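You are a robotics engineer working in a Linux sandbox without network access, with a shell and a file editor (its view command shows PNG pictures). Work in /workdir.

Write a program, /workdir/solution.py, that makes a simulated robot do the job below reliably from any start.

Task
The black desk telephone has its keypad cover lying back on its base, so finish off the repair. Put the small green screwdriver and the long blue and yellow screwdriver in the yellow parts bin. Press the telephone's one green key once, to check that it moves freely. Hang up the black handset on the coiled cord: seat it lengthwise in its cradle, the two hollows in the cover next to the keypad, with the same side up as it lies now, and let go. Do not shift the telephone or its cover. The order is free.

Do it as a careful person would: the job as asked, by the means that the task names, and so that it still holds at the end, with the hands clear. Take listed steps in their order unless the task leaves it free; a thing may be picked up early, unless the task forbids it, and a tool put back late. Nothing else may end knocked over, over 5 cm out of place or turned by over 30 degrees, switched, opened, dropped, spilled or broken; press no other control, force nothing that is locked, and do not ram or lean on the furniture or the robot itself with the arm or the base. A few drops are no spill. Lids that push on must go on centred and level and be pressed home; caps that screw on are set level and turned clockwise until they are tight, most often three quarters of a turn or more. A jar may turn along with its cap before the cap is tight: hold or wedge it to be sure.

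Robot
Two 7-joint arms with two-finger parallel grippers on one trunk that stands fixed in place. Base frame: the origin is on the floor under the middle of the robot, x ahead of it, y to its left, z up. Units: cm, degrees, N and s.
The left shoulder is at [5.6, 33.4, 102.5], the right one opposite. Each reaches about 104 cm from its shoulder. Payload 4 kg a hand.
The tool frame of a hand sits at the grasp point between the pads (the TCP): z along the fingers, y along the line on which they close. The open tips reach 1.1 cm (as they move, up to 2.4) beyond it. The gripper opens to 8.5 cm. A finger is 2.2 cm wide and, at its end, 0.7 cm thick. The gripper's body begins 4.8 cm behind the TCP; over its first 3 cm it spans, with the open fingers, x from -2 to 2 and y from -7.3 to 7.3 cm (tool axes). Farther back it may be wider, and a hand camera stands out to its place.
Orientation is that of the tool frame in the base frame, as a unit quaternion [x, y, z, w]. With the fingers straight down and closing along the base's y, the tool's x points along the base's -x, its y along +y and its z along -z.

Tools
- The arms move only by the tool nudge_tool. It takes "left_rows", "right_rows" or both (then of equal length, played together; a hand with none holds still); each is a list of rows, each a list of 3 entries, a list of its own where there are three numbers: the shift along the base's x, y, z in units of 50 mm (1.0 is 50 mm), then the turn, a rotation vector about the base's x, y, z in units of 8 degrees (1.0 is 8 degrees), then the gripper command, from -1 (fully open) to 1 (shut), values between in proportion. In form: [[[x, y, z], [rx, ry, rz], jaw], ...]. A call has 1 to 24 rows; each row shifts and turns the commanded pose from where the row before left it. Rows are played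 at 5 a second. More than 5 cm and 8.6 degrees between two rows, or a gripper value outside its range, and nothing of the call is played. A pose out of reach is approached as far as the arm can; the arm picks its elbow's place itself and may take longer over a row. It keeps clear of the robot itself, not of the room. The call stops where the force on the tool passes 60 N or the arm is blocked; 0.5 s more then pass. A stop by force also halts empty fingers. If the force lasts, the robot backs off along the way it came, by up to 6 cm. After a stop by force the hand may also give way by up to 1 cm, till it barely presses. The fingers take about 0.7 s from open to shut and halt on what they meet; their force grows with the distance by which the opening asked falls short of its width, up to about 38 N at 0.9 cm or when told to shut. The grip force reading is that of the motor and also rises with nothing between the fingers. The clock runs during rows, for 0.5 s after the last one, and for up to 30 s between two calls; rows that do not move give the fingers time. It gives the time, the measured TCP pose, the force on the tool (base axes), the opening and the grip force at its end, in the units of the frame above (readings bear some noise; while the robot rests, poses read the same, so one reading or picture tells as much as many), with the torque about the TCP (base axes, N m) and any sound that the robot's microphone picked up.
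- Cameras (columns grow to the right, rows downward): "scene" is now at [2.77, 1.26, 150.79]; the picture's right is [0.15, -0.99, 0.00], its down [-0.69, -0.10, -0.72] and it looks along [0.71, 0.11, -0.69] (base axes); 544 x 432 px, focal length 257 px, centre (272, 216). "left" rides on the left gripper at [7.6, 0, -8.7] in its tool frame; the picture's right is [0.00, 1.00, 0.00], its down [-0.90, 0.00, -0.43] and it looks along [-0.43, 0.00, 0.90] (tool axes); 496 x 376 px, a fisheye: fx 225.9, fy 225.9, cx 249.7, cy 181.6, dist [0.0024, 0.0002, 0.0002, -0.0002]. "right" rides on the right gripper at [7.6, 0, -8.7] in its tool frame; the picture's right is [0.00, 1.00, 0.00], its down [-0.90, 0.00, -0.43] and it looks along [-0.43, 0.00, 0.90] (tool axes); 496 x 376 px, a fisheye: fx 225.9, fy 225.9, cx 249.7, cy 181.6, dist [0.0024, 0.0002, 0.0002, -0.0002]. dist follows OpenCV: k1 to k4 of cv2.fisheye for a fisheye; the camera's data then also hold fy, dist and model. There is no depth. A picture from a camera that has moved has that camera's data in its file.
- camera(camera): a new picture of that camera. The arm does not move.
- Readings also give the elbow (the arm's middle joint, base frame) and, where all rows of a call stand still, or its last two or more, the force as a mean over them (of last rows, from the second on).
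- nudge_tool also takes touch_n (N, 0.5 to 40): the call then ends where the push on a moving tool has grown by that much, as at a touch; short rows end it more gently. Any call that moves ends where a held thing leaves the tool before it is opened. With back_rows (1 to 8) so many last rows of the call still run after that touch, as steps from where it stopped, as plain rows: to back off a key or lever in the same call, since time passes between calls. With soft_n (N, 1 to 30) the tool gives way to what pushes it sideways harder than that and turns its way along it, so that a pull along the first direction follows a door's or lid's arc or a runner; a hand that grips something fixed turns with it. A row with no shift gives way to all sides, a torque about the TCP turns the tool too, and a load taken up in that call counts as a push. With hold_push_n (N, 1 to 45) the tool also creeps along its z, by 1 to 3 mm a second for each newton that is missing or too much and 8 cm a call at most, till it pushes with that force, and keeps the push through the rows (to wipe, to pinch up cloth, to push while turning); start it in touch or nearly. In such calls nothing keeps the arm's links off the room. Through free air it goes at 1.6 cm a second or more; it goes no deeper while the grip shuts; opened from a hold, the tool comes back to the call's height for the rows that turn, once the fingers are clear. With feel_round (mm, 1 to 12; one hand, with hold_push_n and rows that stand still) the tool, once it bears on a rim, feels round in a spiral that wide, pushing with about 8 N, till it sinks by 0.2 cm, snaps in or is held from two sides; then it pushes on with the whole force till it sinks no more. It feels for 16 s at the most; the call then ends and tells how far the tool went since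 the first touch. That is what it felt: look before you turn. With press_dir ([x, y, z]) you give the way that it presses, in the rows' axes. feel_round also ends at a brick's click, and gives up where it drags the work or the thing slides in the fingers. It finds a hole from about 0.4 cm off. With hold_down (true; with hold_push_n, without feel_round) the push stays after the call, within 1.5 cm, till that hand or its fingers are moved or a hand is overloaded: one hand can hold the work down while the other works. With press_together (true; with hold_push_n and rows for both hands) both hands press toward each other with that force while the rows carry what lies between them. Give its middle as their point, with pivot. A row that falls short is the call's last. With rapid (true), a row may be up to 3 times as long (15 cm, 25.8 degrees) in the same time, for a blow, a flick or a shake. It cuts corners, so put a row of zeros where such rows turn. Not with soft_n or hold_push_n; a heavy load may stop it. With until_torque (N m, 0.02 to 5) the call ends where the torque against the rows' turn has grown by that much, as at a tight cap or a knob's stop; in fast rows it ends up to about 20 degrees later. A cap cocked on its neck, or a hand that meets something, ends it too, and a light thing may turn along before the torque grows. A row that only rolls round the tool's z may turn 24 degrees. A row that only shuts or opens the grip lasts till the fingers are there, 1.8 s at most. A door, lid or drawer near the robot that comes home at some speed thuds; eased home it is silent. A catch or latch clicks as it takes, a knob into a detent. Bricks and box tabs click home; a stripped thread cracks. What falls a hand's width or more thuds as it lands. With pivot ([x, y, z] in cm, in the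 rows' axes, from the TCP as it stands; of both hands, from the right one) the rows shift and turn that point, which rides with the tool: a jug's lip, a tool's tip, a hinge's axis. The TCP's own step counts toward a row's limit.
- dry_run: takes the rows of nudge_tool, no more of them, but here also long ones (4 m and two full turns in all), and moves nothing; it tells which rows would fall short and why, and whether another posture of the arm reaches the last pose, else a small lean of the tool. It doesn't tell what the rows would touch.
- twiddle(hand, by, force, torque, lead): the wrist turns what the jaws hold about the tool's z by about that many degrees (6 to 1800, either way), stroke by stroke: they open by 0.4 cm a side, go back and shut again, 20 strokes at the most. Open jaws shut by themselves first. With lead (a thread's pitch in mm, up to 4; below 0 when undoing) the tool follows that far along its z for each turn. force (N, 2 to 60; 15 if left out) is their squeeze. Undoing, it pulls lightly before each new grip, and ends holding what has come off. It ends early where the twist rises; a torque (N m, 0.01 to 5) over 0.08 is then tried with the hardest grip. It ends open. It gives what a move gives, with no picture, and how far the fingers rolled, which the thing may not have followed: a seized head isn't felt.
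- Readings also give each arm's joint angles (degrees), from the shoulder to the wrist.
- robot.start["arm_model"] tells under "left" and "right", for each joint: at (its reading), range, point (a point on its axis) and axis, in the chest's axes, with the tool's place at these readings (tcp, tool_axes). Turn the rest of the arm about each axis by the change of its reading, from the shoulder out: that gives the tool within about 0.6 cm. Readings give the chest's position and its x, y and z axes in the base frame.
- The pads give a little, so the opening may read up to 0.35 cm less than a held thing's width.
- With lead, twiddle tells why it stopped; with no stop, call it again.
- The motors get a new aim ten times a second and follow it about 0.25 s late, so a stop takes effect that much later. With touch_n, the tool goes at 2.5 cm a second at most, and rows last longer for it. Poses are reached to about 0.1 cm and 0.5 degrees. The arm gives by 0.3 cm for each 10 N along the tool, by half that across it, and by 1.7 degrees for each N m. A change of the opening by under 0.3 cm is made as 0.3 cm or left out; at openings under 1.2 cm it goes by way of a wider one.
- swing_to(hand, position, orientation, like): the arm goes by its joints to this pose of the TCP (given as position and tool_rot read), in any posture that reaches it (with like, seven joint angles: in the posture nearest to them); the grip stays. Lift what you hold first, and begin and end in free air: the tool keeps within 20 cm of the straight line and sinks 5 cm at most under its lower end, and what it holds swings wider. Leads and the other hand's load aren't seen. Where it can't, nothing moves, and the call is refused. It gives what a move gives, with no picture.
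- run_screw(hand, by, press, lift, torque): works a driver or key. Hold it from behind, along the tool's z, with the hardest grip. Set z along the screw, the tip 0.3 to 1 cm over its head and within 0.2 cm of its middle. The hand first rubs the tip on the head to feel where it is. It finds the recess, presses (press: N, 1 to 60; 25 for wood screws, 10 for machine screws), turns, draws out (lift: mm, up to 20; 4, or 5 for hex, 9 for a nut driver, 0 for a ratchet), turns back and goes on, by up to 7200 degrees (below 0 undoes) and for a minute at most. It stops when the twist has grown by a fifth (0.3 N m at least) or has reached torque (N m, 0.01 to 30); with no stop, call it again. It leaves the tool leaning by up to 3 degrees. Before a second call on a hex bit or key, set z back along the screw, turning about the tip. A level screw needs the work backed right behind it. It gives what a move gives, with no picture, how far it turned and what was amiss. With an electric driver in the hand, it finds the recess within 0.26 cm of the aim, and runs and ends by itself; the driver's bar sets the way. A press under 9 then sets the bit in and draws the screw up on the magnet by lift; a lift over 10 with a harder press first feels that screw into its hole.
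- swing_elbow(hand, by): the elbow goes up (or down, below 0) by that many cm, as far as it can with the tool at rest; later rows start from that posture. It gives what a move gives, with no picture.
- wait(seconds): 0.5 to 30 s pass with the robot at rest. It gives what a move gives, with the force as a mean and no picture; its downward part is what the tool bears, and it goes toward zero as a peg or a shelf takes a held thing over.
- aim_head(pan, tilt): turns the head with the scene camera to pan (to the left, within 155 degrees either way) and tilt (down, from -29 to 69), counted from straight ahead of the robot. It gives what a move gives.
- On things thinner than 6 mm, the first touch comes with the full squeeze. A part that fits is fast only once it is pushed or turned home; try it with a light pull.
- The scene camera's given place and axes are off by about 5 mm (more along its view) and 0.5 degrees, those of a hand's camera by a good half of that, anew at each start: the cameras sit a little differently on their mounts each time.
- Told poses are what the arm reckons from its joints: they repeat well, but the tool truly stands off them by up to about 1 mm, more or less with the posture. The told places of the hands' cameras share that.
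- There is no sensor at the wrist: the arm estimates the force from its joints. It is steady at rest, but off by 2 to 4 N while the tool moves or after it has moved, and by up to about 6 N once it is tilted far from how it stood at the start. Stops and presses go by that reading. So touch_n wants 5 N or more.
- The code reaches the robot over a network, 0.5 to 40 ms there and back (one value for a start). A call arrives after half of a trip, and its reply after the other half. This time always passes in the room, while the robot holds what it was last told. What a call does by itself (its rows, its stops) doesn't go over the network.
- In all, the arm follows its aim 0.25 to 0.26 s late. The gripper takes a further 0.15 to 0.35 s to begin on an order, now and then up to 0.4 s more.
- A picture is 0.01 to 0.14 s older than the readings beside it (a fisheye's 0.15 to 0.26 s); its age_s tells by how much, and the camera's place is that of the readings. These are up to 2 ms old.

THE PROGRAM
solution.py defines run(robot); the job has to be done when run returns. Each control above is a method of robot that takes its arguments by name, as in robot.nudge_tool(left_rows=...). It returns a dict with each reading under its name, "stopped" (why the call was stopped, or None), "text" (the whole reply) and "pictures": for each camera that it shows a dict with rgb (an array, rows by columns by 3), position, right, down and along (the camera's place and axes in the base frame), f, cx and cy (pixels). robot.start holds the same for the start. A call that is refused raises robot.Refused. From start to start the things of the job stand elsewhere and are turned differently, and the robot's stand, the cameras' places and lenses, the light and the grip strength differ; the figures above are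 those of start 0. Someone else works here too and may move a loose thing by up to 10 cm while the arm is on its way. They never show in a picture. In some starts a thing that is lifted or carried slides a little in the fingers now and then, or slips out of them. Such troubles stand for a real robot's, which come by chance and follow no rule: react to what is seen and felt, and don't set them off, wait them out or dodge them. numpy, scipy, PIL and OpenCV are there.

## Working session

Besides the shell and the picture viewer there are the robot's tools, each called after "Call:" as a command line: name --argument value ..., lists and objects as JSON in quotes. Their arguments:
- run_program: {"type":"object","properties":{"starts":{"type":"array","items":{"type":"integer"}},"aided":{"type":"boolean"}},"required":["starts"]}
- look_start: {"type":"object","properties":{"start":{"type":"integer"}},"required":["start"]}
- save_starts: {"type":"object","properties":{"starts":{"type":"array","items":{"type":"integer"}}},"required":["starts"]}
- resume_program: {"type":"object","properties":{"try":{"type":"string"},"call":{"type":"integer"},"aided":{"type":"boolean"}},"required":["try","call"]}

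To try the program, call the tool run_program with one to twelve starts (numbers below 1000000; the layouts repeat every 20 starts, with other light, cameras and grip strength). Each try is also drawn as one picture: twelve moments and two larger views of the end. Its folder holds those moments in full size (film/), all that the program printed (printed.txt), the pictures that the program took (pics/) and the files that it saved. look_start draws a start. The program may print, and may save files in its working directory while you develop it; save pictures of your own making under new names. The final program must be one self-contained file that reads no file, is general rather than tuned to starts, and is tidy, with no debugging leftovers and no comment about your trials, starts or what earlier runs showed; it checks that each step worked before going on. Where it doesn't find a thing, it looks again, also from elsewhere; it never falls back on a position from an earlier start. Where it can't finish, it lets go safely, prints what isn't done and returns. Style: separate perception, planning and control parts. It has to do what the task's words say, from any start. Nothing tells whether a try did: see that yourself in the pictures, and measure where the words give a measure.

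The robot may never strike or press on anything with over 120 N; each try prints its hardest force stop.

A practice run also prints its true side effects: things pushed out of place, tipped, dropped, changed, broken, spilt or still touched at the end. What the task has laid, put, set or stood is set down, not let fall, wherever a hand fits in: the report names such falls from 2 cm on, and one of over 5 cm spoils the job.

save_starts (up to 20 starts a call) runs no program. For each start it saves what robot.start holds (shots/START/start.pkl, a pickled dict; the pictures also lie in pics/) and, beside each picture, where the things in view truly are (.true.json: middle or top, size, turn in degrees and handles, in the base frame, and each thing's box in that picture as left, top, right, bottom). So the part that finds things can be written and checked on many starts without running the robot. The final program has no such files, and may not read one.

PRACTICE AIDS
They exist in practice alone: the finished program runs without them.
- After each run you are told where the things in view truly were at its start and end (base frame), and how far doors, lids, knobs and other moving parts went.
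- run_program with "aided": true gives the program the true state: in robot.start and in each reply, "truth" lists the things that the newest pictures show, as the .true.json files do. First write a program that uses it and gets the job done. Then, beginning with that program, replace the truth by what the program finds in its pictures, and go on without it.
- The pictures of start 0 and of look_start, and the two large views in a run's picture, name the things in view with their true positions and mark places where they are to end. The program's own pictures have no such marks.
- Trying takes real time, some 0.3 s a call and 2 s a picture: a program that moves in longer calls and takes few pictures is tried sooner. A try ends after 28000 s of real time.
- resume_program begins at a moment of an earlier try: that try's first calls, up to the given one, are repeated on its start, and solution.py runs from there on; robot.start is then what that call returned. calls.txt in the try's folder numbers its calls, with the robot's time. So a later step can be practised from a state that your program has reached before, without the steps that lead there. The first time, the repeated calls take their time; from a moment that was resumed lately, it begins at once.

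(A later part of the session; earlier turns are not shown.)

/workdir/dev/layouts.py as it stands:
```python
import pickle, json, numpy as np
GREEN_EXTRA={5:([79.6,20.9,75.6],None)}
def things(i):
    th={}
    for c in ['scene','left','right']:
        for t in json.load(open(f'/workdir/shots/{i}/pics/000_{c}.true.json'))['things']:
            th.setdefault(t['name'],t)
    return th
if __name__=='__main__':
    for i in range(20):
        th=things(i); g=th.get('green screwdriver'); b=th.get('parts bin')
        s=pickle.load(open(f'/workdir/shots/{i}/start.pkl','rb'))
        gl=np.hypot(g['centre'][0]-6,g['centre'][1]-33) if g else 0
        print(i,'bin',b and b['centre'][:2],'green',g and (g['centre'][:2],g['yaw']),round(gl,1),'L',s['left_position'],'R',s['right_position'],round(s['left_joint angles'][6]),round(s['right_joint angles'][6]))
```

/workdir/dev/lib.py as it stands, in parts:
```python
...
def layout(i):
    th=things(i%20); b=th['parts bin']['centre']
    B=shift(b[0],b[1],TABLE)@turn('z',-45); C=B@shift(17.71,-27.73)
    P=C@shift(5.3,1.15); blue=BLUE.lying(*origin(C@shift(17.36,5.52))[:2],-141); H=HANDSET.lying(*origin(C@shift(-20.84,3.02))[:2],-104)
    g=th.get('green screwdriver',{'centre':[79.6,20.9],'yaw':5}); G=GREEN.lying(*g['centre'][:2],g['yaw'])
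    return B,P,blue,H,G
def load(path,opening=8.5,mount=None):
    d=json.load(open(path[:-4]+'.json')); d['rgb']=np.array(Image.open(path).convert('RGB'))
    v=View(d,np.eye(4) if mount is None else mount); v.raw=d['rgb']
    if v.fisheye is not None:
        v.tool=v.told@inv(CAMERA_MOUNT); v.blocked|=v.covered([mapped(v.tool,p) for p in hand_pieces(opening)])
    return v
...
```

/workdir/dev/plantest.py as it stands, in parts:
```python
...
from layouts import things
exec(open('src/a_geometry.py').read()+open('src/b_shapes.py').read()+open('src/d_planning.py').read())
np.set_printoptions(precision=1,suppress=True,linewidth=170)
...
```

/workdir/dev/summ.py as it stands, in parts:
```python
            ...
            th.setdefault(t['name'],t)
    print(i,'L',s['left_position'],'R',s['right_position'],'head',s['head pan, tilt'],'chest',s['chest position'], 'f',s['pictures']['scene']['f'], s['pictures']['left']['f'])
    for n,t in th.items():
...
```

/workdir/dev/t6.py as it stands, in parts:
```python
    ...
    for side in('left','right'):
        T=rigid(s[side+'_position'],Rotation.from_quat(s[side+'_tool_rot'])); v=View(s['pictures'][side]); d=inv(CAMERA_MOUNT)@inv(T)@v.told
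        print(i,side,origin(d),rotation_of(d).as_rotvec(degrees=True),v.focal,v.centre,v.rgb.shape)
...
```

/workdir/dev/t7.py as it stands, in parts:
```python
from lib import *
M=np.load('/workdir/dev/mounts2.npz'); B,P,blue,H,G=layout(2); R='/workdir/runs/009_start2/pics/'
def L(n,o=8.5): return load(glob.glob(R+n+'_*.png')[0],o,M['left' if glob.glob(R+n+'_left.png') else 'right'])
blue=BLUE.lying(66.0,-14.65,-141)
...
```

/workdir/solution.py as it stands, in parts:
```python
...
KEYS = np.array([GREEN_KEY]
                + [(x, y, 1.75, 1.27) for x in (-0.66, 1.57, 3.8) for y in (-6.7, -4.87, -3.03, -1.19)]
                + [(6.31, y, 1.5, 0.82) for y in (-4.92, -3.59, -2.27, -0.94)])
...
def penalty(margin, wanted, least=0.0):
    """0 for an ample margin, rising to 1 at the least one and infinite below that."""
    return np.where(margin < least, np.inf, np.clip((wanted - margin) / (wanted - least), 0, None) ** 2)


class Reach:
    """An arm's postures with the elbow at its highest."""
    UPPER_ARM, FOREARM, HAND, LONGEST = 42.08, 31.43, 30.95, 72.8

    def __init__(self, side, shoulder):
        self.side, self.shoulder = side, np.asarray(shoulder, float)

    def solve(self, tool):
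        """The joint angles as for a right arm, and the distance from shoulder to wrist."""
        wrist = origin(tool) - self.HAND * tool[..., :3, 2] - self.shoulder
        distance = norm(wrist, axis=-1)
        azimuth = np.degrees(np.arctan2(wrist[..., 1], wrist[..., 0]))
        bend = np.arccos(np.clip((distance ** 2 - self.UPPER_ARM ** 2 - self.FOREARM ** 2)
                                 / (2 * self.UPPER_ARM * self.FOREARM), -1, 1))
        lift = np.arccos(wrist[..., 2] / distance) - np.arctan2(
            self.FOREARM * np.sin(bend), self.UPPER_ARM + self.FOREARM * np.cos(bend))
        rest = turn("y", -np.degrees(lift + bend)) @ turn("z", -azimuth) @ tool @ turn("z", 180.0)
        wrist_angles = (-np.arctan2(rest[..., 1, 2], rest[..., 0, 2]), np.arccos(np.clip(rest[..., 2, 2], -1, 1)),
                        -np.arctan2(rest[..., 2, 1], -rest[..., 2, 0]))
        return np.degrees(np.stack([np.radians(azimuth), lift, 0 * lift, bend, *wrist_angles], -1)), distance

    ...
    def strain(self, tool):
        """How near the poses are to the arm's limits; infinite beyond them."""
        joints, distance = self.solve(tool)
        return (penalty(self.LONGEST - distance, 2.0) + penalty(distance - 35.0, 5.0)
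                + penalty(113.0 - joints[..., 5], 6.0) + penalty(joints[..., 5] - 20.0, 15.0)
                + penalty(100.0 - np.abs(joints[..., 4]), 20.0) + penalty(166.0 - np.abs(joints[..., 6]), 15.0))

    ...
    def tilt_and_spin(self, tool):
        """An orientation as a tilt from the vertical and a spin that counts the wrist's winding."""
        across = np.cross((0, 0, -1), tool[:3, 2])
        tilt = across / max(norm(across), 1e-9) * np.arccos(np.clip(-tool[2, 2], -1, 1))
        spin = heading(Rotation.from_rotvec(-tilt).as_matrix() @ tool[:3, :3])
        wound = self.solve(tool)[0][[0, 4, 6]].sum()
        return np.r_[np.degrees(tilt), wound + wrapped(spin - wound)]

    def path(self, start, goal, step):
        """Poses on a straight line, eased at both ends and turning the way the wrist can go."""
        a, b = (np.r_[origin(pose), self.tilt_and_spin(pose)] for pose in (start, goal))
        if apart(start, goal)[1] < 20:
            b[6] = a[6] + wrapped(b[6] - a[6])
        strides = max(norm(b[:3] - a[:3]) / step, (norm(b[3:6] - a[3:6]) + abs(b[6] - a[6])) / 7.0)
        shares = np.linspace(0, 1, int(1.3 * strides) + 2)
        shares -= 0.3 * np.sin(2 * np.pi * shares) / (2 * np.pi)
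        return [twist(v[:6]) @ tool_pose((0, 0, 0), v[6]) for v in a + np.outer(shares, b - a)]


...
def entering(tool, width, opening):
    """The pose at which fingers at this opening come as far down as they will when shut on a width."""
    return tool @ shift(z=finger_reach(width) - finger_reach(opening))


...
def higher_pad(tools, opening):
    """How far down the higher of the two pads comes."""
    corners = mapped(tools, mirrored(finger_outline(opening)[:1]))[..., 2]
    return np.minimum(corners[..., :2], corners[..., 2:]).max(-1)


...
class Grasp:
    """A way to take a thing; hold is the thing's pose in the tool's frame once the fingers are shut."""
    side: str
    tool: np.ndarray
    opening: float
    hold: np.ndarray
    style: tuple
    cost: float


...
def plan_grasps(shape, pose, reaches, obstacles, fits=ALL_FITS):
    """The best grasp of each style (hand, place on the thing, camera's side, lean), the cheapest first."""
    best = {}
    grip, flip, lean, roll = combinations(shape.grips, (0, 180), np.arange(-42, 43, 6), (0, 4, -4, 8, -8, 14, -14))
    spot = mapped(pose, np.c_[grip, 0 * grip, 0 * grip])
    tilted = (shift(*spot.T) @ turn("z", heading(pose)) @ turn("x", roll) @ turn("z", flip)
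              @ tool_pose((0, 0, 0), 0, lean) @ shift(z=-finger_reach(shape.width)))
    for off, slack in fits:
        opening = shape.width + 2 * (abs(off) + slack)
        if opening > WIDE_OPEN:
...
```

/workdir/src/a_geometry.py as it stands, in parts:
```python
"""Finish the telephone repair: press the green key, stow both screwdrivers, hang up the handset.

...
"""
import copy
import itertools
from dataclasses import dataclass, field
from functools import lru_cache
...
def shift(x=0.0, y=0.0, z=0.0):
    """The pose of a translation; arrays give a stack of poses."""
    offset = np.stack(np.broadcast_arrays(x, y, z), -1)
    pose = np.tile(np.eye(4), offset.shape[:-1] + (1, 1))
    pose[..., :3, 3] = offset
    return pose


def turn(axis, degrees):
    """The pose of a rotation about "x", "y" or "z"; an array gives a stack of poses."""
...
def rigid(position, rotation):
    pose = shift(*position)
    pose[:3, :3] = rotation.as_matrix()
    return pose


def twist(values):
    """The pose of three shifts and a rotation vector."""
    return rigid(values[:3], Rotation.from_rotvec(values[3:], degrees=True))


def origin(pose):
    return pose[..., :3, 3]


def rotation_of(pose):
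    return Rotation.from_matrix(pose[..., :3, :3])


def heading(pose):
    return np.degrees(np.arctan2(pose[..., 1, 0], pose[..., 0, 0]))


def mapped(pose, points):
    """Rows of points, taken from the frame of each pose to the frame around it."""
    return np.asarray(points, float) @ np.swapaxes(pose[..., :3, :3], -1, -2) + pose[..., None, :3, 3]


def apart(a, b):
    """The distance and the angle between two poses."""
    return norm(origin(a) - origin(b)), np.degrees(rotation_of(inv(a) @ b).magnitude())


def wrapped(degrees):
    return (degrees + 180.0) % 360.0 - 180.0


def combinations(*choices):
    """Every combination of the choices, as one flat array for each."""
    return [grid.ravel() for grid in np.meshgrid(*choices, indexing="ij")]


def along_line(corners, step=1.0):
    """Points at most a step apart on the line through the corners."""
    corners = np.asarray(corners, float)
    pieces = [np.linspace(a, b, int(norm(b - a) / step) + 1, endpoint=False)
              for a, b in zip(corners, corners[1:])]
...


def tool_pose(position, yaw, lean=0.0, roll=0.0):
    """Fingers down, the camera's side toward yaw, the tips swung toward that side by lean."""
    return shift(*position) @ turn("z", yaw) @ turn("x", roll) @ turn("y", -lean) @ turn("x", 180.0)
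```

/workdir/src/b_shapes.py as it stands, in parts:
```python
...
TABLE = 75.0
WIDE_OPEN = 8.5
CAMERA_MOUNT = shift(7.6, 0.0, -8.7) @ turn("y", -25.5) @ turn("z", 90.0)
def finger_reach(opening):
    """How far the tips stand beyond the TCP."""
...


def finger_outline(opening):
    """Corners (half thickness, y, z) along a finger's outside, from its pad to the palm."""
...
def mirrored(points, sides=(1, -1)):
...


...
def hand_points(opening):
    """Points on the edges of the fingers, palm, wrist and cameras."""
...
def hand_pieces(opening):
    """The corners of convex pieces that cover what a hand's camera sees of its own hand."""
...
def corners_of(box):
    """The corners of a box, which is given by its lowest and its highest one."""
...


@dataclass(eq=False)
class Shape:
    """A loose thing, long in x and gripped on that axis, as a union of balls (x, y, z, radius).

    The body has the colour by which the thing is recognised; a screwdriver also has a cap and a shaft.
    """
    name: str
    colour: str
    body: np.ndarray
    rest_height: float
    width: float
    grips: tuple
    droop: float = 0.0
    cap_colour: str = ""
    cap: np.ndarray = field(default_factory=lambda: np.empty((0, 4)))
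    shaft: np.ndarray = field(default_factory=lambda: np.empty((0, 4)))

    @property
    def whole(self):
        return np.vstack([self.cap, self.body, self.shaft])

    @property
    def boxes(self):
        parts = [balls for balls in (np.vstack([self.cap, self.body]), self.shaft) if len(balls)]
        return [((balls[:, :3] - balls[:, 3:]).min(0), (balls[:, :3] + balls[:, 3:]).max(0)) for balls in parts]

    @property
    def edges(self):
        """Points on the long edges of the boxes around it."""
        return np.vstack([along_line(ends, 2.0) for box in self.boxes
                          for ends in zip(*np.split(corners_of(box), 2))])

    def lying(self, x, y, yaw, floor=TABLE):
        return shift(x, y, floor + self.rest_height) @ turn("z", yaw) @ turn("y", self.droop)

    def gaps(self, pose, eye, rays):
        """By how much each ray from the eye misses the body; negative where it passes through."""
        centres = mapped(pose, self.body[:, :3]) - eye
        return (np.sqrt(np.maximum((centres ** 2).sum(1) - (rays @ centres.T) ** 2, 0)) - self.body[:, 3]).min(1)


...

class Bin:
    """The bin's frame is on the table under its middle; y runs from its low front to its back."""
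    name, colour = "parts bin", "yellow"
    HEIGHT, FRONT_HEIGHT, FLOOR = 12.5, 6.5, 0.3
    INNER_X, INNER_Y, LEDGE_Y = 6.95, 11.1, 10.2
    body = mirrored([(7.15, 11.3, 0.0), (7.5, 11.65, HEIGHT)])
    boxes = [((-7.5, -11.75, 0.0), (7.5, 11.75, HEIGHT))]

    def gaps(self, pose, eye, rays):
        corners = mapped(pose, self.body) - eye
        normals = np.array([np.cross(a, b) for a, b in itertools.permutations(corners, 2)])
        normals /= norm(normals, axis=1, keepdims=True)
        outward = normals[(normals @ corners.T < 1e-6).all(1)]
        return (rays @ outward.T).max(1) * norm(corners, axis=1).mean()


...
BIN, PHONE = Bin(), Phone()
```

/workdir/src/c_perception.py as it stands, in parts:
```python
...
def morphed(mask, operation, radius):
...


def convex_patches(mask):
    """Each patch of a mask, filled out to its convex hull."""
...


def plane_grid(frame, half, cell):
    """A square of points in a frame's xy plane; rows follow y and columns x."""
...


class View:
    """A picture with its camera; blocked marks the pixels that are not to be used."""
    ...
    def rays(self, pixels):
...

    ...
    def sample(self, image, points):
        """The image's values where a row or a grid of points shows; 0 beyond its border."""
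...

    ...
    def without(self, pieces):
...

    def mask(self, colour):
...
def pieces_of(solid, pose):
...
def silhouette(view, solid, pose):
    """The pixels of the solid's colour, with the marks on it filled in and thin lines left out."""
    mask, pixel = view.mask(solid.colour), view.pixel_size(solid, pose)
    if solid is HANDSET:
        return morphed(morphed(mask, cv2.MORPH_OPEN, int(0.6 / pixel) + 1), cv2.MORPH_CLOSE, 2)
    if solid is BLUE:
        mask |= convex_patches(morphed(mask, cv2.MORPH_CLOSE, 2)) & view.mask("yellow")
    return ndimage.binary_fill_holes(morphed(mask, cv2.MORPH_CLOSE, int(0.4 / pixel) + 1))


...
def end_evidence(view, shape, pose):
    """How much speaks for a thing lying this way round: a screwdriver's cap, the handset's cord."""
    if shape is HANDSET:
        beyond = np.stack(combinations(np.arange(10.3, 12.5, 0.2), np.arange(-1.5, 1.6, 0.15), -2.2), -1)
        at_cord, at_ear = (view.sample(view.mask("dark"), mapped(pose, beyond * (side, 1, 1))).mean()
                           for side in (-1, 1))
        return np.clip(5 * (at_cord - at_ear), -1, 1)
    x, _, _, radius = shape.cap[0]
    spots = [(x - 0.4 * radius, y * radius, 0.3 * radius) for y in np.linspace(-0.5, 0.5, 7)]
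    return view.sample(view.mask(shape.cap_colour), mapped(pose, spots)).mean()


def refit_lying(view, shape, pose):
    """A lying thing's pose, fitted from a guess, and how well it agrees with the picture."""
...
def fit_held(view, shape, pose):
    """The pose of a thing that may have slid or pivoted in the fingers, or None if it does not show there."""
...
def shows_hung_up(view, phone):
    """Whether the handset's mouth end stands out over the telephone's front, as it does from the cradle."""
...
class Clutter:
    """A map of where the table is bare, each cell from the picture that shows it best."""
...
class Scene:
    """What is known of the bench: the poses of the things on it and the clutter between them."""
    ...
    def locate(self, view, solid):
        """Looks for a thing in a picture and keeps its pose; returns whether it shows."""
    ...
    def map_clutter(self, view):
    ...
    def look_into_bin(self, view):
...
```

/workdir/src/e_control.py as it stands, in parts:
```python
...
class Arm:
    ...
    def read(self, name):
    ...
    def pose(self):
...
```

View /workdir/view/a.png

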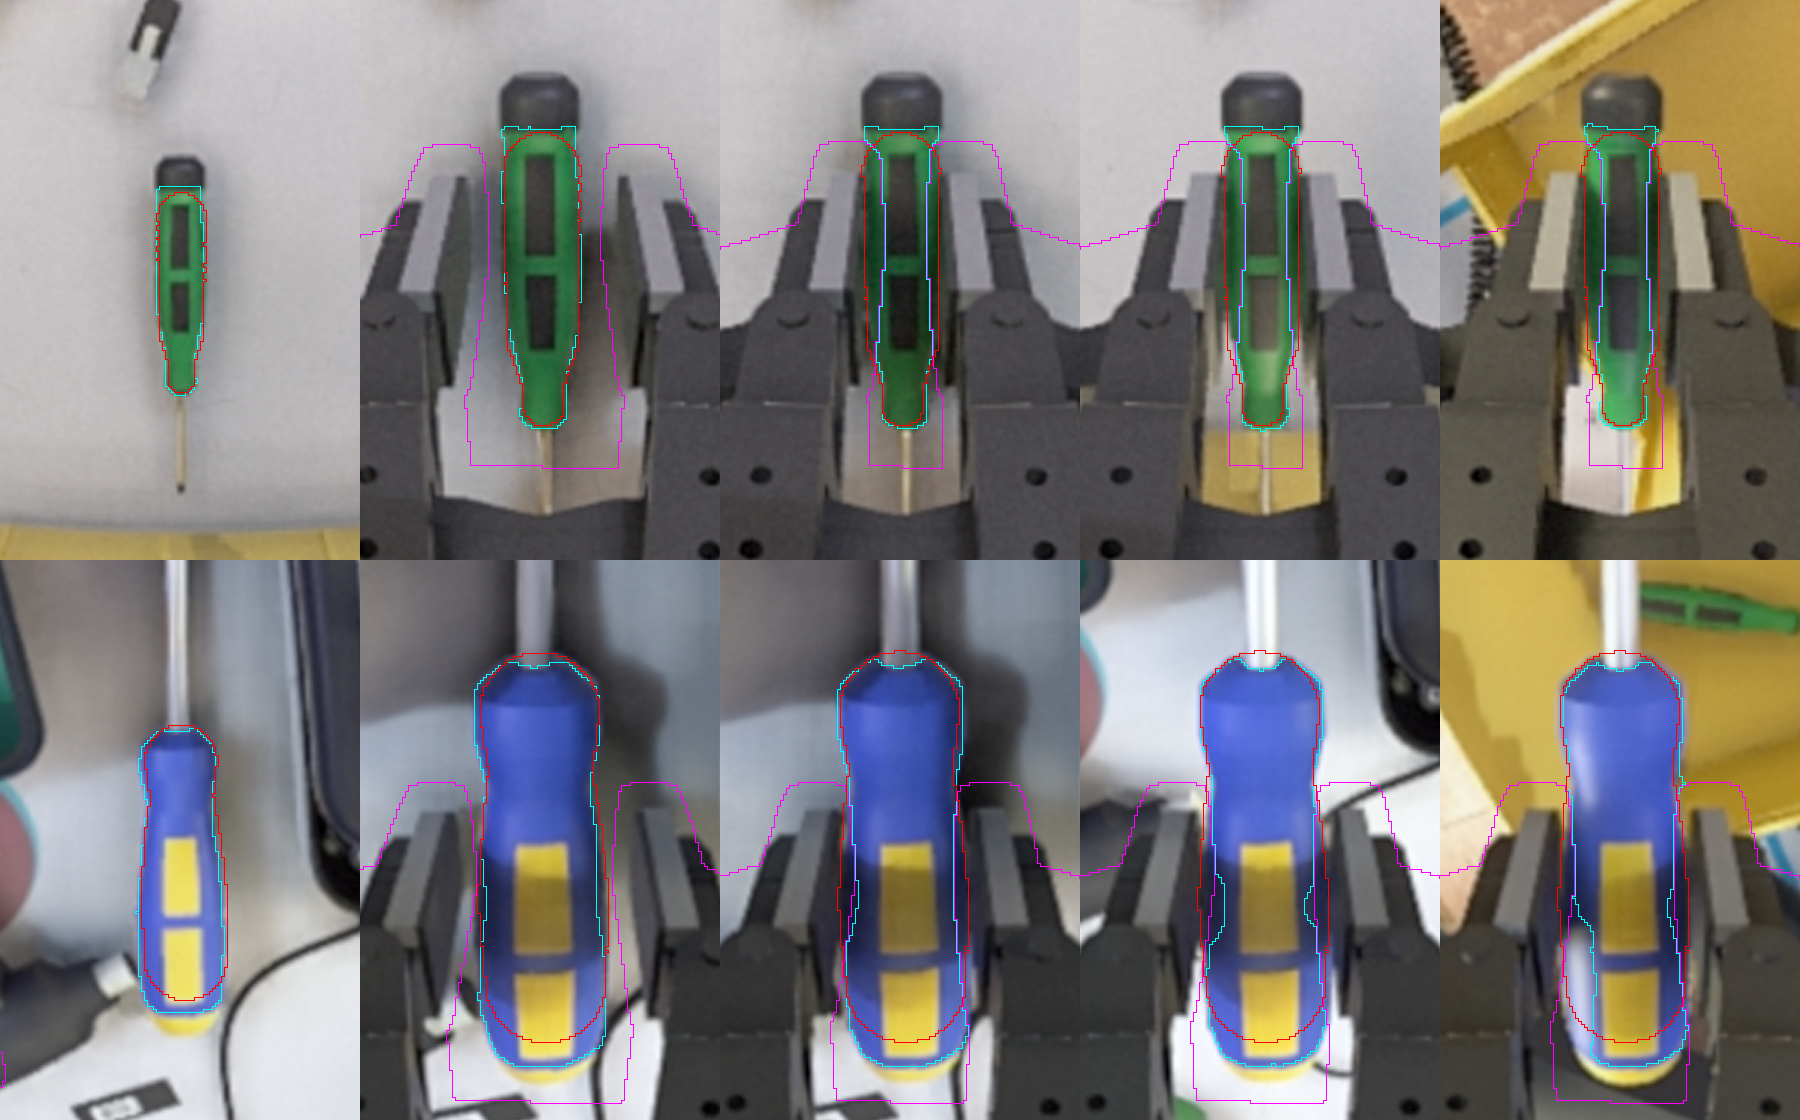

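```bash
cd /workdir && python - <<'EOF'
s=open('src/b_shapes.py').read()
a=s.index('@dataclass(eq=False)\nclass Shape'); b=s.index('class Bin:')
new='''@dataclass(eq=False)
class Shape:
    """A loose thing as a union of balls (x, y, z, radius); it is long in x and gripped on that axis."""
    name: str
    colour: str
    body: np.ndarray
    width: float
    grips: tuple
    rest_height: float
    droop: float

    @property
    def parts(self):
        return [self.body]

    @property
    def boxes(self):
        return [((part[:, :3] - part[:, 3:]).min(0), (part[:, :3] + part[:, 3:]).max(0)) for part in self.parts]

    @property
    def edges(self):
        """Points on the long edges of the boxes around it."""
        return np.vstack([along_line(ends, 2.0) for box in self.boxes for ends in zip(*np.split(corners_of(box), 2))])

    def lying(self, x, y, yaw, floor=TABLE):
        return shift(x, y, floor + self.rest_height) @ turn("z", yaw) @ turn("y", self.droop)

    def gaps(self, pose, eye, rays):
        """By how much each ray from the eye misses what has the thing's colour; negative where it hits."""
        centres = mapped(pose, self.body[:, :3]) - eye
        return (np.sqrt(np.maximum((centres ** 2).sum(1) - (rays @ centres.T) ** 2, 0)) - self.body[:, 3]).min(1)


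@dataclass(eq=False)
class Screwdriver(Shape):
    """The body is the handle, whose cap and inlays have the trim colour; x runs toward the tip."""
    trim: str
    cap_edge: float
    shaft: np.ndarray

    @property
    def parts(self):
        return [self.body, self.shaft]

    def gaps(self, pose, eye, rays):
        start, ways = mapped(inv(pose), [eye])[0], rays @ pose[:3, :3]
        across = norm(ways[:, 1:], axis=1)
        nearest = -(ways[:, 1:] @ start[1:]) / across
        depth = np.sqrt(np.maximum(self.body[0, 3] ** 2 + nearest ** 2 - start[1:] @ start[1:], 0))
        into_cap = (self.cap_edge - start[0]) * across - (nearest - depth) * ways[:, 0]
        return np.maximum(super().gaps(pose, eye, rays), into_cap)


def turned_profile(*profile):
    """Balls that fill a round part, from pairs (x, radius)."""
    x, radius = along_line(profile, 0.35).T
    return np.c_[x, 0 * x, 0 * x, radius]


def rounded_bar(radius, *sections):
    """Balls that fill a bar with rounded edges, from sections (x, half width, top, bottom)."""
    return np.array([(x, y, z, radius) for x, half, top, bottom in along_line(sections, 0.8)
                     for y in np.linspace(radius - half, half - radius, 5)
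                     for z in np.linspace(top - radius, bottom + radius, 1 + int(top - bottom > 2.2 * radius))])


BLUE = Screwdriver("blue screwdriver", "blue",
                   turned_profile((-9.6, 1.33), (-6.5, 1.33), (-5.5, 1.22), (-4.5, 1.1), (-3.5, 0.94), (-2.4, 1.05)),
                   width=2.7, grips=(-6.5, -5.7, -7.3), rest_height=0.9, droop=3.0,
                   trim="yellow", cap_edge=-9.8, shaft=turned_profile((-1.4, 0.3), (10.7, 0.3)))
GREEN = Screwdriver("green screwdriver", "green",
                    turned_profile((-5.25, 0.77), (-0.4, 0.77), (0.7, 0.48), (1.35, 0.48)),
                    width=1.55, grips=(-2.2, -1.2, -3.2, -4.2), rest_height=0.63, droop=3.0,
                    trim="dark", cap_edge=-5.1, shaft=turned_profile((1.8, 0.15), (5.8, 0.15)))

# The handset's frame is in the middle of its bar; x runs toward the earpiece.
HANDSET = Shape("handset", "dark",
                rounded_bar(0.95, (-8.67, 2.03, -0.45, -2.57), (-7.45, 2.22, -0.05, -3.0), (-5.3, 2.24, 0.1, -2.8),
                            (-3.55, 2.13, 0.55, -1.35), (0.0, 2.1, 1.0, -0.9), (3.15, 2.18, 0.72, -1.4),
                            (5.0, 2.32, 0.36, -3.0), (7.75, 2.42, -0.23, -3.0), (8.62, 2.14, -0.42, -2.56)),
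                width=4.4, grips=(0.0,), rest_height=3.0, droop=0.0)


'''
s=s[:a]+new+s[b:]
open('src/b_shapes.py','w').write(s)
s=open('src/a_geometry.py').read().replace('dataclass, field','dataclass'); open('src/a_geometry.py','w').write(s)
s=open('src/c_perception.py').read()
s=s.replace('''    if solid is BLUE:
        mask |= convex_patches(morphed(mask, cv2.MORPH_CLOSE, 2)) & view.mask("yellow")
''','''    if isinstance(solid, Screwdriver):
        mask |= convex_patches(morphed(mask, cv2.MORPH_CLOSE, 2)) & view.mask(solid.trim)
''')
s=s.replace('''    x, _, _, radius = shape.cap[0]
    spots = [(x - 0.4 * radius, y * radius, 0.3 * radius) for y in np.linspace(-0.5, 0.5, 7)]
    return view.sample(view.mask(shape.cap_colour), mapped(pose, spots)).mean()
''','''    x, y = np.meshgrid(shape.cap_edge - np.arange(0.3, 1.2, 0.2), np.linspace(-0.3, 0.3, 5))
    cap = mapped(pose, np.stack([x, y, 0 * x + 0.7 * shape.body[0, 3]], -1))
    return view.sample(view.mask(shape.trim), cap).mean(0).max()
''')
open('src/c_perception.py','w').write(s)
EOF
cd dev && cat > t8.py <<'EOF'
from lib import *
M=np.load('/workdir/dev/mounts2.npz'); B,P,blue,H,G=layout(2); R='/workdir/runs/009_start2/pics/'
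def L(n,o=8.5): return load(glob.glob(R+n+'_*.png')[0],o,M['left' if glob.glob(R+n+'_left.png') else 'right'])
blue=BLUE.lying(66.0,-14.65,-141)
def edges(v,solid,pose):
    m=silhouette(v,solid,pose); ok=~morphed(v.blocked,cv2.MORPH_DILATE,2); I=[];O=[]
    for st in((0,1),(0,-1),(1,0),(-1,0)):
        e=v.pixels[m&ok&~ndimage.shift(m,st,order=0,mode='nearest')]; I.append(e); O.append(e-st[::-1])
    I,O=np.vstack(I),np.vstack(O); a,b=solid.gaps(pose,v.eye,v.rays(I)),solid.gaps(pose,v.eye,v.rays(O)); k=np.flatnonzero((abs(a)<0.4)&(b>a))
    return v.rays((I[k]+O[k])/2)
for shape,T,fs,prof in ((GREEN,G,(('037',8.5),('043',8.5),('046',8.5),('052',2.9),('056',1.5)),np.array([(-5.25,.77),(-3.0,.77),(-0.4,.77),(.7,.48),(1.35,.48)])),(BLUE,blue,(('012',8.5),('032',8.5),('046',8.5),('096',8.5),('099',8.5),('104',3.5),('108',2.7)),np.array([(-9.6,1.33),(-8,1.33),(-6.5,1.33),(-5.5,1.22),(-4.5,1.1),(-3.5,.94),(-2.4,1.05)]))):
    V=[L(n,o) for n,o in fs]; E=[edges(v,shape,T) for v in V]; c0=shape.cap_edge; n=len(prof)
    def res(p):
        q=prof.copy(); q[:,1]+=p[:n]; q[-1,0]+=p[n]; t=np.linspace(0,n-1,30); x,r=(np.interp(t,np.arange(n),q[:,i]) for i in(0,1)); shape.body=np.c_[x,0*x,0*x,r]; shape.cap_edge=c0+p[n+1]
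        res.q=q
        return np.r_[np.concatenate([shape.gaps(T@shift(0,p[n+2+k]),v.eye,r) for k,(v,r) in enumerate(zip(V,E))])/0.05,p/0.2]
    r=least_squares(res,np.zeros(n+2+len(V)),loss='cauchy'); res(r.x); print(res.q.round(2).tolist(),shape.cap_edge,r.x[n+2:],np.median(abs(r.fun))*.05)
EOF
python t8.py
```

```text
[[-5.25, 0.68], [-3.0, 0.82], [-0.4, 0.74], [0.7, 0.48], [1.36, 0.56]] -5.252323055256061 [-0.06 -0.05 -0.05 -0.    0.05] 0.0285949138256002
[[-9.6, 1.42], [-8.0, 1.34], [-6.5, 1.22], [-5.5, 1.16], [-4.5, 1.02], [-3.5, 0.97], [-2.54, 1.13]] -9.993300577236013 [ 0.2   0.21  0.23  0.14  0.11  0.06 -0.02] 0.03862629200887774
```

```bash
cd /workdir && python - <<'EOF'
s=open('src/b_shapes.py').read()
s=s.replace('turned_profile((-9.6, 1.33), (-6.5, 1.33), (-5.5, 1.22), (-4.5, 1.1), (-3.5, 0.94), (-2.4, 1.05)),\n                   width=2.7','turned_profile((-9.6, 1.38), (-8.0, 1.34), (-5.5, 1.18), (-3.6, 0.96), (-2.54, 1.12)),\n                   width=2.75')
s=s.replace('cap_edge=-9.8','cap_edge=-9.95').replace('cap_edge=-5.1','cap_edge=-5.2')
s=s.replace('turned_profile((-5.25, 0.77), (-0.4, 0.77), (0.7, 0.48), (1.35, 0.48))','turned_profile((-5.25, 0.77), (-0.4, 0.77), (0.7, 0.5), (1.36, 0.53))')
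open('src/b_shapes.py','w').write(s)
EOF
cat > src/d_planning.py <<'EOF'
# ======================================================================================
# Planning: pure geometry, from the poses of things to poses of the hands
# ======================================================================================

APPROACH = 8.0  # from this height a hand goes straight down onto the table
OVER_RIM = BIN.HEIGHT + 1.0  # and from this one into the bin
SWING_LEVEL = TABLE + 19.0  # empty hands travel above this
RELEASE_GAP = 1.6
DEEPEST_BITE = 1.3


def penalty(margin, wanted, least=0.0):
    """0 for an ample margin, rising to 1 at the least one and infinite below that."""
    return np.where(margin < least, np.inf, np.clip((wanted - margin) / (wanted - least), 0, None) ** 2)


def lowest(poses, points):
    return (poses[..., 2, :3] @ points.T).min(-1) + poses[..., 2, 3]


class Reach:
    """An arm's postures with the elbow at its highest."""
    UPPER_ARM, FOREARM, HAND, LONGEST = 42.08, 31.43, 30.95, 72.8

    def __init__(self, side, shoulder):
        self.side, self.shoulder = side, np.asarray(shoulder, float)

    def solve(self, tool):
        """The joint angles as for a right arm, and the distance from shoulder to wrist."""
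        wrist = origin(tool) - self.HAND * tool[..., :3, 2] - self.shoulder
        distance = norm(wrist, axis=-1)
        azimuth = np.degrees(np.arctan2(wrist[..., 1], wrist[..., 0]))
        bend = np.arccos(np.clip((distance ** 2 - self.UPPER_ARM ** 2 - self.FOREARM ** 2)
                                 / (2 * self.UPPER_ARM * self.FOREARM), -1, 1))
        lift = np.arccos(wrist[..., 2] / distance) - np.arctan2(
            self.FOREARM * np.sin(bend), self.UPPER_ARM + self.FOREARM * np.cos(bend))
        rest = turn("y", -np.degrees(lift + bend)) @ turn("z", -azimuth) @ tool @ turn("z", 180.0)
        wrist_angles = (-np.arctan2(rest[..., 1, 2], rest[..., 0, 2]), np.arccos(np.clip(rest[..., 2, 2], -1, 1)),
                        -np.arctan2(rest[..., 2, 1], -rest[..., 2, 0]))
        return np.degrees(np.stack([np.radians(azimuth), lift, 0 * lift, bend, *wrist_angles], -1)), distance

    def joints(self, tool):
        sign = 1 if self.side == "right" else -1
        return self.solve(tool)[0] * (sign, 1, sign, 1, sign, 1, sign)

    def strain(self, tool):
        """How near the poses are to the arm's limits; infinite beyond them."""
        joints, distance = self.solve(tool)
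        return (penalty(self.LONGEST - distance, 2.0) + penalty(distance - 35.0, 5.0)
                + penalty(113.0 - joints[..., 5], 6.0) + penalty(joints[..., 5] - 20.0, 15.0)
                + penalty(100.0 - np.abs(joints[..., 4]), 20.0) + penalty(166.0 - np.abs(joints[..., 6]), 15.0))

    def strain_from_above(self, tool, height=APPROACH):
        return np.maximum(self.strain(tool), self.strain(shift(z=height) @ tool))

    def outward(self, point):
        return np.degrees(np.arctan2(point[1] - self.shoulder[1], point[0] - self.shoulder[0]))

    def raised(self, tool, level=SWING_LEVEL, points=hand_points(WIDE_OPEN)):
        """The pose above a tool pose at which the points clear a level, leaning as the reach calls for."""
        leans = np.arange(-20.0, 41.0, 2.0)
        frame = shift(*origin(tool)) @ turn("z", self.outward(origin(tool)))
        options = frame @ turn("y", -leans) @ inv(frame) @ tool
        options = shift(z=np.maximum(level - lowest(options, points), 0)) @ options
        excess = np.maximum(self.solve(options)[1] - self.LONGEST, 0)
        return options[np.argmin(np.minimum(self.strain(options), 8.0) + excess + np.abs(leans) / 20)]

    def tilt_and_spin(self, tool):
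        """An orientation as a tilt from the vertical and a spin that counts the wrist's winding."""
        across = np.cross((0, 0, -1), tool[:3, 2])
        tilt = across / max(norm(across), 1e-9) * np.arccos(np.clip(-tool[2, 2], -1, 1))
        spin = heading(Rotation.from_rotvec(-tilt).as_matrix() @ tool[:3, :3])
        wound = self.solve(tool)[0][[0, 4, 6]].sum()
        return np.r_[np.degrees(tilt), wound + wrapped(spin - wound)]

    def path(self, start, goal, step):
        """Poses on a straight line, eased at both ends and turning the way the wrist can go."""
        a, b = (np.r_[origin(pose), self.tilt_and_spin(pose)] for pose in (start, goal))
        if apart(start, goal)[1] < 20:
            b[6] = a[6] + wrapped(b[6] - a[6])
        strides = max(norm(b[:3] - a[:3]) / step, (norm(b[3:6] - a[3:6]) + abs(b[6] - a[6])) / 7.0)
        shares = np.linspace(0, 1, int(1.3 * strides) + 2)
        shares -= 0.3 * np.sin(2 * np.pi * shares) / (2 * np.pi)
        return np.array([twist(v[:6]) @ tool_pose((0, 0, 0), v[6]) for v in a + np.outer(shares, b - a)])


class Obstacles:
    """What stands on the table: the known things as boxes, and the clutter."""

    def __init__(self, scene, *left_out):
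        self.boxes = [(inv(pose @ shift(*np.add(low, high) / 2)), np.subtract(high, low) / 2)
                      for solid, pose in scene.poses.items() if solid not in left_out for low, high in solid.boxes]
        self.clutter = scene.clutter

    def gap(self, points):
        """The least distance to the boxes, for each set of points."""
        least = np.full(points.shape[:-2], np.inf)
        for frame, size in self.boxes:
            beyond = np.abs(mapped(frame, points)) - size
            distance = norm(np.maximum(beyond, 0), axis=-1) + np.minimum(beyond.max(-1), 0)
            least = np.minimum(least, distance.min(-1))
        return least

    def cost(self, points, wanted=1.0):
        overlap = (self.clutter.top(points) - points[..., 2]).max(-1)
        return 2 * penalty(self.gap(points), wanted, 0.1) + 0.4 * np.clip(overlap, 0, 3)


# ---- looking and pressing ----


def plan_view(reaches, target, obstacles, distance=30.0, swivel=0.0):
    """A hand and a pose, above the swing level, from which its camera looks steeply down at a point."""
    best = (np.inf, None, None)
    around, lean, roll = combinations(np.arange(-90, 91, 15), np.arange(10, 71, 5), np.arange(-30, 31, 10))
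    for reach in reaches:
        cameras = tool_pose(target, reach.outward(target) + around, lean, roll) @ CAMERA_MOUNT
        cameras[:, :3, 3] = target - distance * cameras[:, :3, 2]
        tools = cameras @ inv(CAMERA_MOUNT)
        tools[:, 2, 3] += np.maximum(SWING_LEVEL - lowest(tools, hand_points(WIDE_OPEN)), 0)
        sight_lines = np.linspace(target + (0, 0, 1), origin(tools @ CAMERA_MOUNT), 12, axis=1)
        slant = np.degrees(np.arccos(np.clip(-cameras[:, 2, 2], -1, 1)))
        cost = (reach.strain(tools) + (slant / 25) ** 2 + np.abs(around - swivel) / 45 + np.abs(roll) / 100
                + np.clip(3.0 - obstacles.gap(sight_lines), 0, 6))
        if cost.min() < best[0]:
            best = (cost.min(), reach.side, tools[np.argmin(cost)])
    return best[1:]


def plan_search(scene, solid):
    """Spots to look at for a thing: where it was last seen, then from there outward over the bench."""
    fixed = [origin(scene.poses[thing])[:2] for thing in (PHONE, BIN) if thing in scene.poses]
    middle = np.mean(fixed, 0) if fixed else np.array(WORK_AREA[:2])
    spots = [middle + offset for offset in itertools.product((0, 17, -17), repeat=2)]
    if solid in scene.poses:
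        last = mapped(scene.poses[solid], [getattr(solid, "body", np.zeros((1, 3)))[:, :3].mean(0)])[0, :2]
        spots = [last] + sorted(spots, key=lambda spot: norm(spot - last))
    return [np.r_[spot, TABLE] for spot in spots]


def plan_press(phone, reaches, obstacles):
    """A hand and its pose, in the green key's frame, with one corner of the shut fingertips on that key."""
    yaw, lean, roll = combinations(np.arange(0, 360, 15), (20, -20), (20, -20))
    tools = tool_pose((0, 0, 0), yaw, lean, roll)
    tips = np.stack(combinations(np.linspace(-1.1, 1.1, 15), np.linspace(-0.75, 0.75, 11), finger_reach(0)), -1)
    tips = mapped(tools, tips)
    corner = tips[np.arange(len(tools)), tips[..., 2].argmin(1)]
    tools, tips = shift(*-corner.T) @ tools, tips - corner[:, None]

    # The rest of the fingertips must stay above the cover and well above the other keys.
    keys = PHONE.KEYS - (*PHONE.KEYS[0, :2], 0, 0)
    beyond = (np.abs(tips[..., None, :2] - keys[:, :2]) - keys[:, 2:] / 2).max(-1)
    over_cover = np.where(beyond[..., 0] > 0, tips[..., 2], np.inf).min(1)
    over_keys = np.where(beyond[..., 1:].min(-1) < 0.3, tips[..., 2], np.inf).min(1)
    cost = penalty(over_cover, 0.35, 0.1) + 2 * penalty(over_keys, 2.5 * PHONE.KEY_TRAVEL, PHONE.KEY_TRAVEL)

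    placed = phone @ PHONE.GREEN_KEY @ tools
    cost += obstacles.cost(mapped(placed, hand_points(0.0)))
    costs = np.array([cost + reach.strain_from_above(placed) + reach.solve(placed)[1] / 100 for reach in reaches])
    hand, best = np.unravel_index(np.argmin(costs), costs.shape)
    return (reaches[hand].side, tools[best]) if np.isfinite(costs.min()) else (None, None)


# ---- taking ----


@dataclass
class Grasp:
    """A way to take a thing; hold is the thing's pose in the tool's frame once the fingers are shut."""
    side: str
    tool: np.ndarray
    opening: float
    hold: np.ndarray
    style: tuple
    cost: float


# Pairs of how far the hand stands off the thing's middle, and the gap at the nearer pad.
PLAIN_FIT = [(0.0, 0.7)]
WIDE_FITS = [(0.0, 1.3), (0.0, 0.8)]
TIGHT_FITS = PLAIN_FIT + [(0.0, 0.4)] + [(off * sign, 0.45) for off in (0.6, 1.2, 1.8, 2.4, 3.0) for sign in (1, -1)]


def entering(tool, width, opening):
    """The pose at which fingers at this opening come as far down as they will when shut on a width."""
    return tool @ shift(z=finger_reach(width) - finger_reach(opening))


def higher_pad(tools, opening):
    """How far down the higher of the two pads comes."""
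    corners = mapped(tools, mirrored(finger_outline(opening)[:1]))[..., 2]
    return np.minimum(corners[..., :2], corners[..., 2:]).max(-1)


def plan_grasps(shape, pose, reaches, obstacles, fits):
    """The best grasp of each style (hand, place on the thing, camera's side, lean), the cheapest first."""
    best = {}
    grip, flip, lean, roll = combinations(shape.grips, (0, 180), np.arange(-42, 43, 6), (0, 4, -4, 8, -8, 14, -14))
    spot = mapped(pose, np.c_[grip, 0 * grip, 0 * grip])
    tilted = (shift(*spot.T) @ turn("z", heading(pose)) @ turn("x", roll) @ turn("z", flip)
              @ tool_pose((0, 0, 0), 0, lean) @ shift(z=-finger_reach(shape.width)))
    for off, slack in fits:
        opening = shape.width + 2 * (abs(off) + slack)
        if opening > WIDE_OPEN:
            continue
        aside = shift(*(off * turn("z", heading(pose))[:3, 1]))
        room = lowest(entering(tilted, shape.width, opening), hand_points(opening)) - TABLE - 0.2
        tools = aside @ tilted @ shift(z=np.minimum(room / -tilted[:, 2, 2], DEEPEST_BITE))
        entries = entering(tools, shape.width, opening)
        cost = (3 * penalty(spot[:, 2] - higher_pad(tools, shape.width), 0.7, 0.15)
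                + penalty(spot[:, 2] - higher_pad(entries, opening), 0.2, -0.3)
                + 0.1 * np.abs(grip - shape.grips[0]) + 0.4 * (lean / 30) ** 2 + 0.1 * (roll / 10) ** 2
                + 0.4 * abs(off) + (fits[0][1] - slack))
        strains = [reach.strain_from_above(tools) for reach in reaches]
        usable = np.isfinite(cost + np.min(strains, 0))
        cost[usable] += obstacles.cost(mapped(entries[usable], hand_points(opening)))
        for reach, strain in zip(reaches, strains):
            for k in np.flatnonzero(np.isfinite(cost + strain)):
                style = (reach.side, float(grip[k]), int(flip[k]), int(lean[k]))
                if style not in best or cost[k] + strain[k] < best[style].cost:
                    best[style] = Grasp(reach.side, tools[k], opening, inv(tools[k]) @ aside @ pose,
                                        style, cost[k] + strain[k])
    return sorted(best.values(), key=lambda grasp: grasp.cost)


def choose_grasp(grasps, onward_cost):
    """The grasp that is cheapest together with what follows it, and that total."""
    best, least = None, np.inf
    for grasp in grasps:
        if grasp.cost < least and (total := grasp.cost + onward_cost(grasp)) < least:
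            best, least = grasp, total
    return best, least


# ---- carrying and laying down ----


def plan_carry(reach, start, goal, points, obstacles):
    """The lowest way from above start to above goal on which the points of hand and load pass over everything."""
    for level in TABLE + np.arange(Clutter.HEIGHT + 1.0, OVER_RIM + 3.0):
        poses = reach.path(*(reach.raised(pose, level, points) for pose in (start, goal)), 2.5)
        poses[:, 2, 3] += np.maximum(level - lowest(poses, points), 0)
        if obstacles.gap(mapped(poses, points)).min() > 1.2:
            break
    return poses


def laid_down(shape, hold, yaw, roll, floor):
    """Poses of a held screwdriver and of the tool, as low over a floor as the opening hand allows, and costs."""
    upright = hold @ turn("x", np.degrees(np.arctan2(hold[2, 1], -hold[2, 2])))
    things = shape.lying(0, 0, yaw, floor) @ turn("x", roll)
    tools = things @ inv(upright)
    hand = np.vstack([hand_points(shape.width), hand_points(shape.width + RELEASE_GAP)])
    drop = np.maximum(floor + 0.15 - lowest(tools, hand), 0.1)
    return shift(z=drop) @ things, shift(z=drop) @ tools, penalty(1.3 - drop, 1.1) + 0.2 * (roll / 20) ** 2


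@dataclass
class Placement:
    """Where the tool lets go of a thing, where that then lies, and from where the tool comes down."""
    cost: float = np.inf
    tool: np.ndarray = None
    thing: np.ndarray = None
    above: np.ndarray = None


def plan_into_bin(shape, hold, reach, bin_pose, contents, near=None):
    """The best placement in the bin, clear of its walls and of the points of its contents."""
    yaw, roll = combinations(np.arange(0, 360, 4), np.arange(-30, 31, 5))
    things, tools, cost = laid_down(shape, hold, yaw, roll, BIN.FLOOR)
    rod = np.vstack([shape.body[::6], shape.shaft[::-8]])
    hand = hand_points(shape.width + RELEASE_GAP)
    radius = np.r_[rod[:, 3], np.zeros(len(hand))]
    x, y, z = np.moveaxis(np.concatenate([mapped(things, rod[:, :3]), mapped(tools, hand)], 1), -1, 0)

    # The range of shifts in the bin's frame that keep the screwdriver and the hand off the walls.
    inside, wall = z < OVER_RIM, BIN.INNER_X + 0.02 * z - radius
    left, right = np.where(inside, -wall - x, -np.inf).max(1), np.where(inside, wall - x, np.inf).min(1)
    behind_front = inside & ((z < BIN.FRONT_HEIGHT + 1.0) | (np.abs(x + (left + right)[:, None] / 2) > 4.0))
    front = np.where(behind_front, radius - BIN.INNER_Y - y, -np.inf).max(1)
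    back = np.where(inside, np.where(radius > 0, BIN.INNER_Y - radius, BIN.LEDGE_Y) - y, np.inf).min(1)
    spare_x, spare_y = np.minimum((right - left) / 2, 1.2), np.minimum((back - front) / 2, 1.2)
    cost = cost + 3 * penalty(spare_x, 1.0, 0.2) + 3 * penalty(spare_y, 0.9, 0.2)

    k, share_x, share_y = combinations(np.flatnonzero(np.isfinite(cost)), (0, 0.5, 1), (0, 0.5, 1))
    if not len(k):
        return Placement()
    spots = shift((left + spare_x)[k] + share_x * (right - left - 2 * spare_x)[k],
                  (front + spare_y)[k] + share_y * (back - front - 2 * spare_y)[k])
    things, tools = bin_pose @ spots @ things[k], bin_pose @ spots @ tools[k]
    cost = cost[k] + reach.strain_from_above(tools, OVER_RIM)
    if len(contents):
        fingertips = mirrored(finger_outline(shape.width + RELEASE_GAP)[1:2])
        low = np.concatenate([mapped(things, rod[:, :3]), mapped(tools, fingertips)], 1)
        cost += 1.5 * penalty(norm(low[:, :, None, :2] - contents[:, :2], axis=-1).min((1, 2)), 2.5)
    if near is not None:
        cost += 0.03 * norm(origin(tools) - origin(near), axis=1) + 0.6 * rotation_of(inv(near) @ tools).magnitude()
    best = np.argmin(cost)

    # On its way in, the screwdriver has to pass the ledge of the back wall.
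    overhang = (mapped(inv(bin_pose) @ things[best], rod[:, :3])[:, 1] + rod[:, 3]).max() - BIN.LEDGE_Y
    sidestep = shift(*(-max(overhang + 0.7, 0.0) * bin_pose[:3, 1]))
    return Placement(cost[best], tools[best], things[best], sidestep @ shift(z=OVER_RIM) @ tools[best])


def plan_onto_table(shape, hold, reach, obstacles, anchor, onward_cost):
    """The best placement on the bare table around an anchor, counting what it costs to go on from there."""
    yaw, roll = combinations(np.arange(0, 360, 15), (0, 10, -10, 20, -20))
    things, tools, cost = laid_down(shape, hold, yaw, roll, TABLE)
    spots = plane_grid(shift(*anchor[:2]), 36.0, 2.0).reshape(-1, 3)
    spots = spots[obstacles.clutter.room(spots) > 1.0]
    spot, k = combinations(np.arange(len(spots)), np.flatnonzero(np.isfinite(cost)))
    things, tools = shift(*spots[spot].T) @ things[k], shift(*spots[spot].T) @ tools[k]
    cost = (cost[k] + reach.strain_from_above(tools) + 0.02 * norm(spots[spot] - anchor, axis=1)
            + penalty(obstacles.clutter.room(mapped(things, shape.body[::4, :3])).min(1), 4.0, 2.0)
            + penalty(obstacles.clutter.room(mapped(things, shape.shaft[::4, :3])).min(1), 1.5, 0.2))
    best = Placement()
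    for way in np.unique(yaw):
        options = np.flatnonzero((yaw[k] == way) & np.isfinite(cost))
        if not len(options):
            continue
        points = np.concatenate([mapped(things[options], shape.edges),
                                 mapped(tools[options], hand_points(shape.width + RELEASE_GAP))], 1)
        totals = cost[options] + obstacles.cost(points, 3.0)
        option, total = options[np.argmin(totals)], totals.min()
        lying = shape.lying(*origin(things[option])[:2], way)
        if total < best.cost and (total := total + onward_cost(lying)) < best.cost:
            best = Placement(total, tools[option], lying, shift(z=APPROACH) @ tools[option])
    return best


def plan_onto_cradle(hold, reach, phone, obstacles):
    thing = phone @ PHONE.CRADLE
    tool = thing @ inv(hold)
    cost = reach.strain_from_above(tool) + obstacles.cost(mapped(tool, hand_points(HANDSET.width + RELEASE_GAP))[None])
    return Placement(cost[0], tool, thing, shift(z=APPROACH) @ tool)


EOF
cat > src/e_control.py <<'EOF'
# ======================================================================================
# Control: the moves of the arms
# ======================================================================================

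TOUCH = 10.0


class Setback(Exception):
    """A step did not work out."""


class Arm:
    """One arm; aim is the pose that it was last told, from which its next rows count."""

    def __init__(self, robot, side, readings):
        self.robot, self.side, self.readings = robot, side, readings
        joints = readings["arm_model"][side]["point"]
        shoulder = np.array([*joints[0][:2], joints[1][2]]) @ readings["chest axes"] + readings["chest position"]
        self.reach = Reach(side, shoulder)
        self.home = tool_pose(shoulder + (20.0, -7.0 * np.sign(shoulder[1]), 15.5), 0.0)
        self.aim, self.jaw = self.pose, -1.0
        self.mount_error, self.calibrated = np.eye(4), False

    def read(self, name):
        return np.array(self.readings[f"{self.side}_{name}"])

    @property
    def pose(self):
        return rigid(self.read("position"), Rotation.from_quat(self.read("tool_rot")))

    @property
    def width(self):
        return float(self.read("grip_width"))

    def call(self, control, **arguments):
        """Runs a control and keeps its readings; returns why it was stopped, if it was."""
        try:
            self.readings.update(getattr(self.robot, control)(**arguments))
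        except self.robot.Refused as refusal:
            raise Setback(f"the {self.side} arm refused a move: {refusal}") from refusal
        return self.readings["stopped"]

    def look(self):
        self.call("wait", seconds=0.5)
        view = View(self.robot.camera(camera=self.side)["pictures"][self.side], self.mount_error)
        return view.without([mapped(self.pose, piece) for piece in hand_pieces(self.width)])

    def play(self, rows, **options):
        return self.call("nudge_tool", **{f"{self.side}_rows": rows}, **options)

    def follow(self, poses, **options):
        """Plays the rows from the aim through these poses; returns whether they all ran."""
        rows = [[list((origin(b) - origin(a)) / 5.0), list(rotation_of(b @ inv(a)).as_rotvec(degrees=True) / 8.0),
                 self.jaw] for a, b in zip([self.aim, *poses], poses)]
        ran = not any(self.play(rows[first:first + 24], **options) for first in range(0, len(rows), 24))
        self.aim = poses[-1] if ran else self.pose
        return ran

    def reaches(self, poses, **options):
        """Follows the poses; returns whether the tool arrived at the last."""
        distance, angle = apart(self.pose, poses[-1]) if self.follow(poses, **options) else (np.inf, np.inf)
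        if distance > 0.5 or angle > 2.5:
            self.aim = self.pose
            return False
        return True

    def travel(self, poses):
        """Follows the poses through free air, keeping the elbow up."""
        for first in range(0, len(poses), 18):
            if not self.reaches(poses[first:first + 18]):
                raise Setback(f"the {self.side} arm did not get through: {self.readings['stopped'] or 'out of reach'}")
            if len(poses) > 9 and abs(self.read("joint angles")[2]) > 20.0:
                self.call("swing_elbow", hand=self.side, by=15.0)

    def glide(self, goal, step=2.5):
        if max(apart(self.aim, goal)) > 0.02:
            self.travel(self.reach.path(self.aim, goal, step)[1:])

    def feel_toward(self, goal):
        """Moves slowly, ending at a touch; returns how far the goal is still off."""
        self.reaches(self.reach.path(self.aim, goal, 0.5)[1:], touch_n=TOUCH)
        return apart(self.pose, goal)[0]

    def press(self, pose, direction, depths, most):
        """Goes step by step to depths along a direction, until a push of most newtons or one step past a click.

        Returns whether it clicked, and the depth that the tool reached.
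        """
        clicked, resting = False, self.read("wrist_force")
        for depth in depths:
            ran = self.follow([shift(*(depth * direction)) @ pose] * 3)
            done = clicked or not ran or (resting - self.read("wrist_force")) @ direction > most
            clicked |= "click" in self.readings["text"]
            if done:
                break
        return clicked, (origin(self.pose) - origin(pose)) @ direction

    def swing(self, goal):
        """Takes the empty hand through free air to a pose, into the posture with the elbow high."""
        stopped = self.call("swing_to", hand=self.side, position=list(origin(goal)),
                            orientation=list(rotation_of(goal).as_quat()), like=list(self.reach.joints(goal)))
        self.aim = self.pose
        if stopped:
            raise Setback(f"the {self.side} arm was stopped: {stopped}")

    def set_opening(self, opening):
        jaw = float(np.clip(1.0 - 2.0 * opening / WIDE_OPEN, -1.0, 1.0))
        if jaw != self.jaw:
            self.jaw = jaw
            self.play([[[0, 0, 0], [0, 0, 0], jaw]] * 3)

    def withdraw(self, rise=APPROACH):
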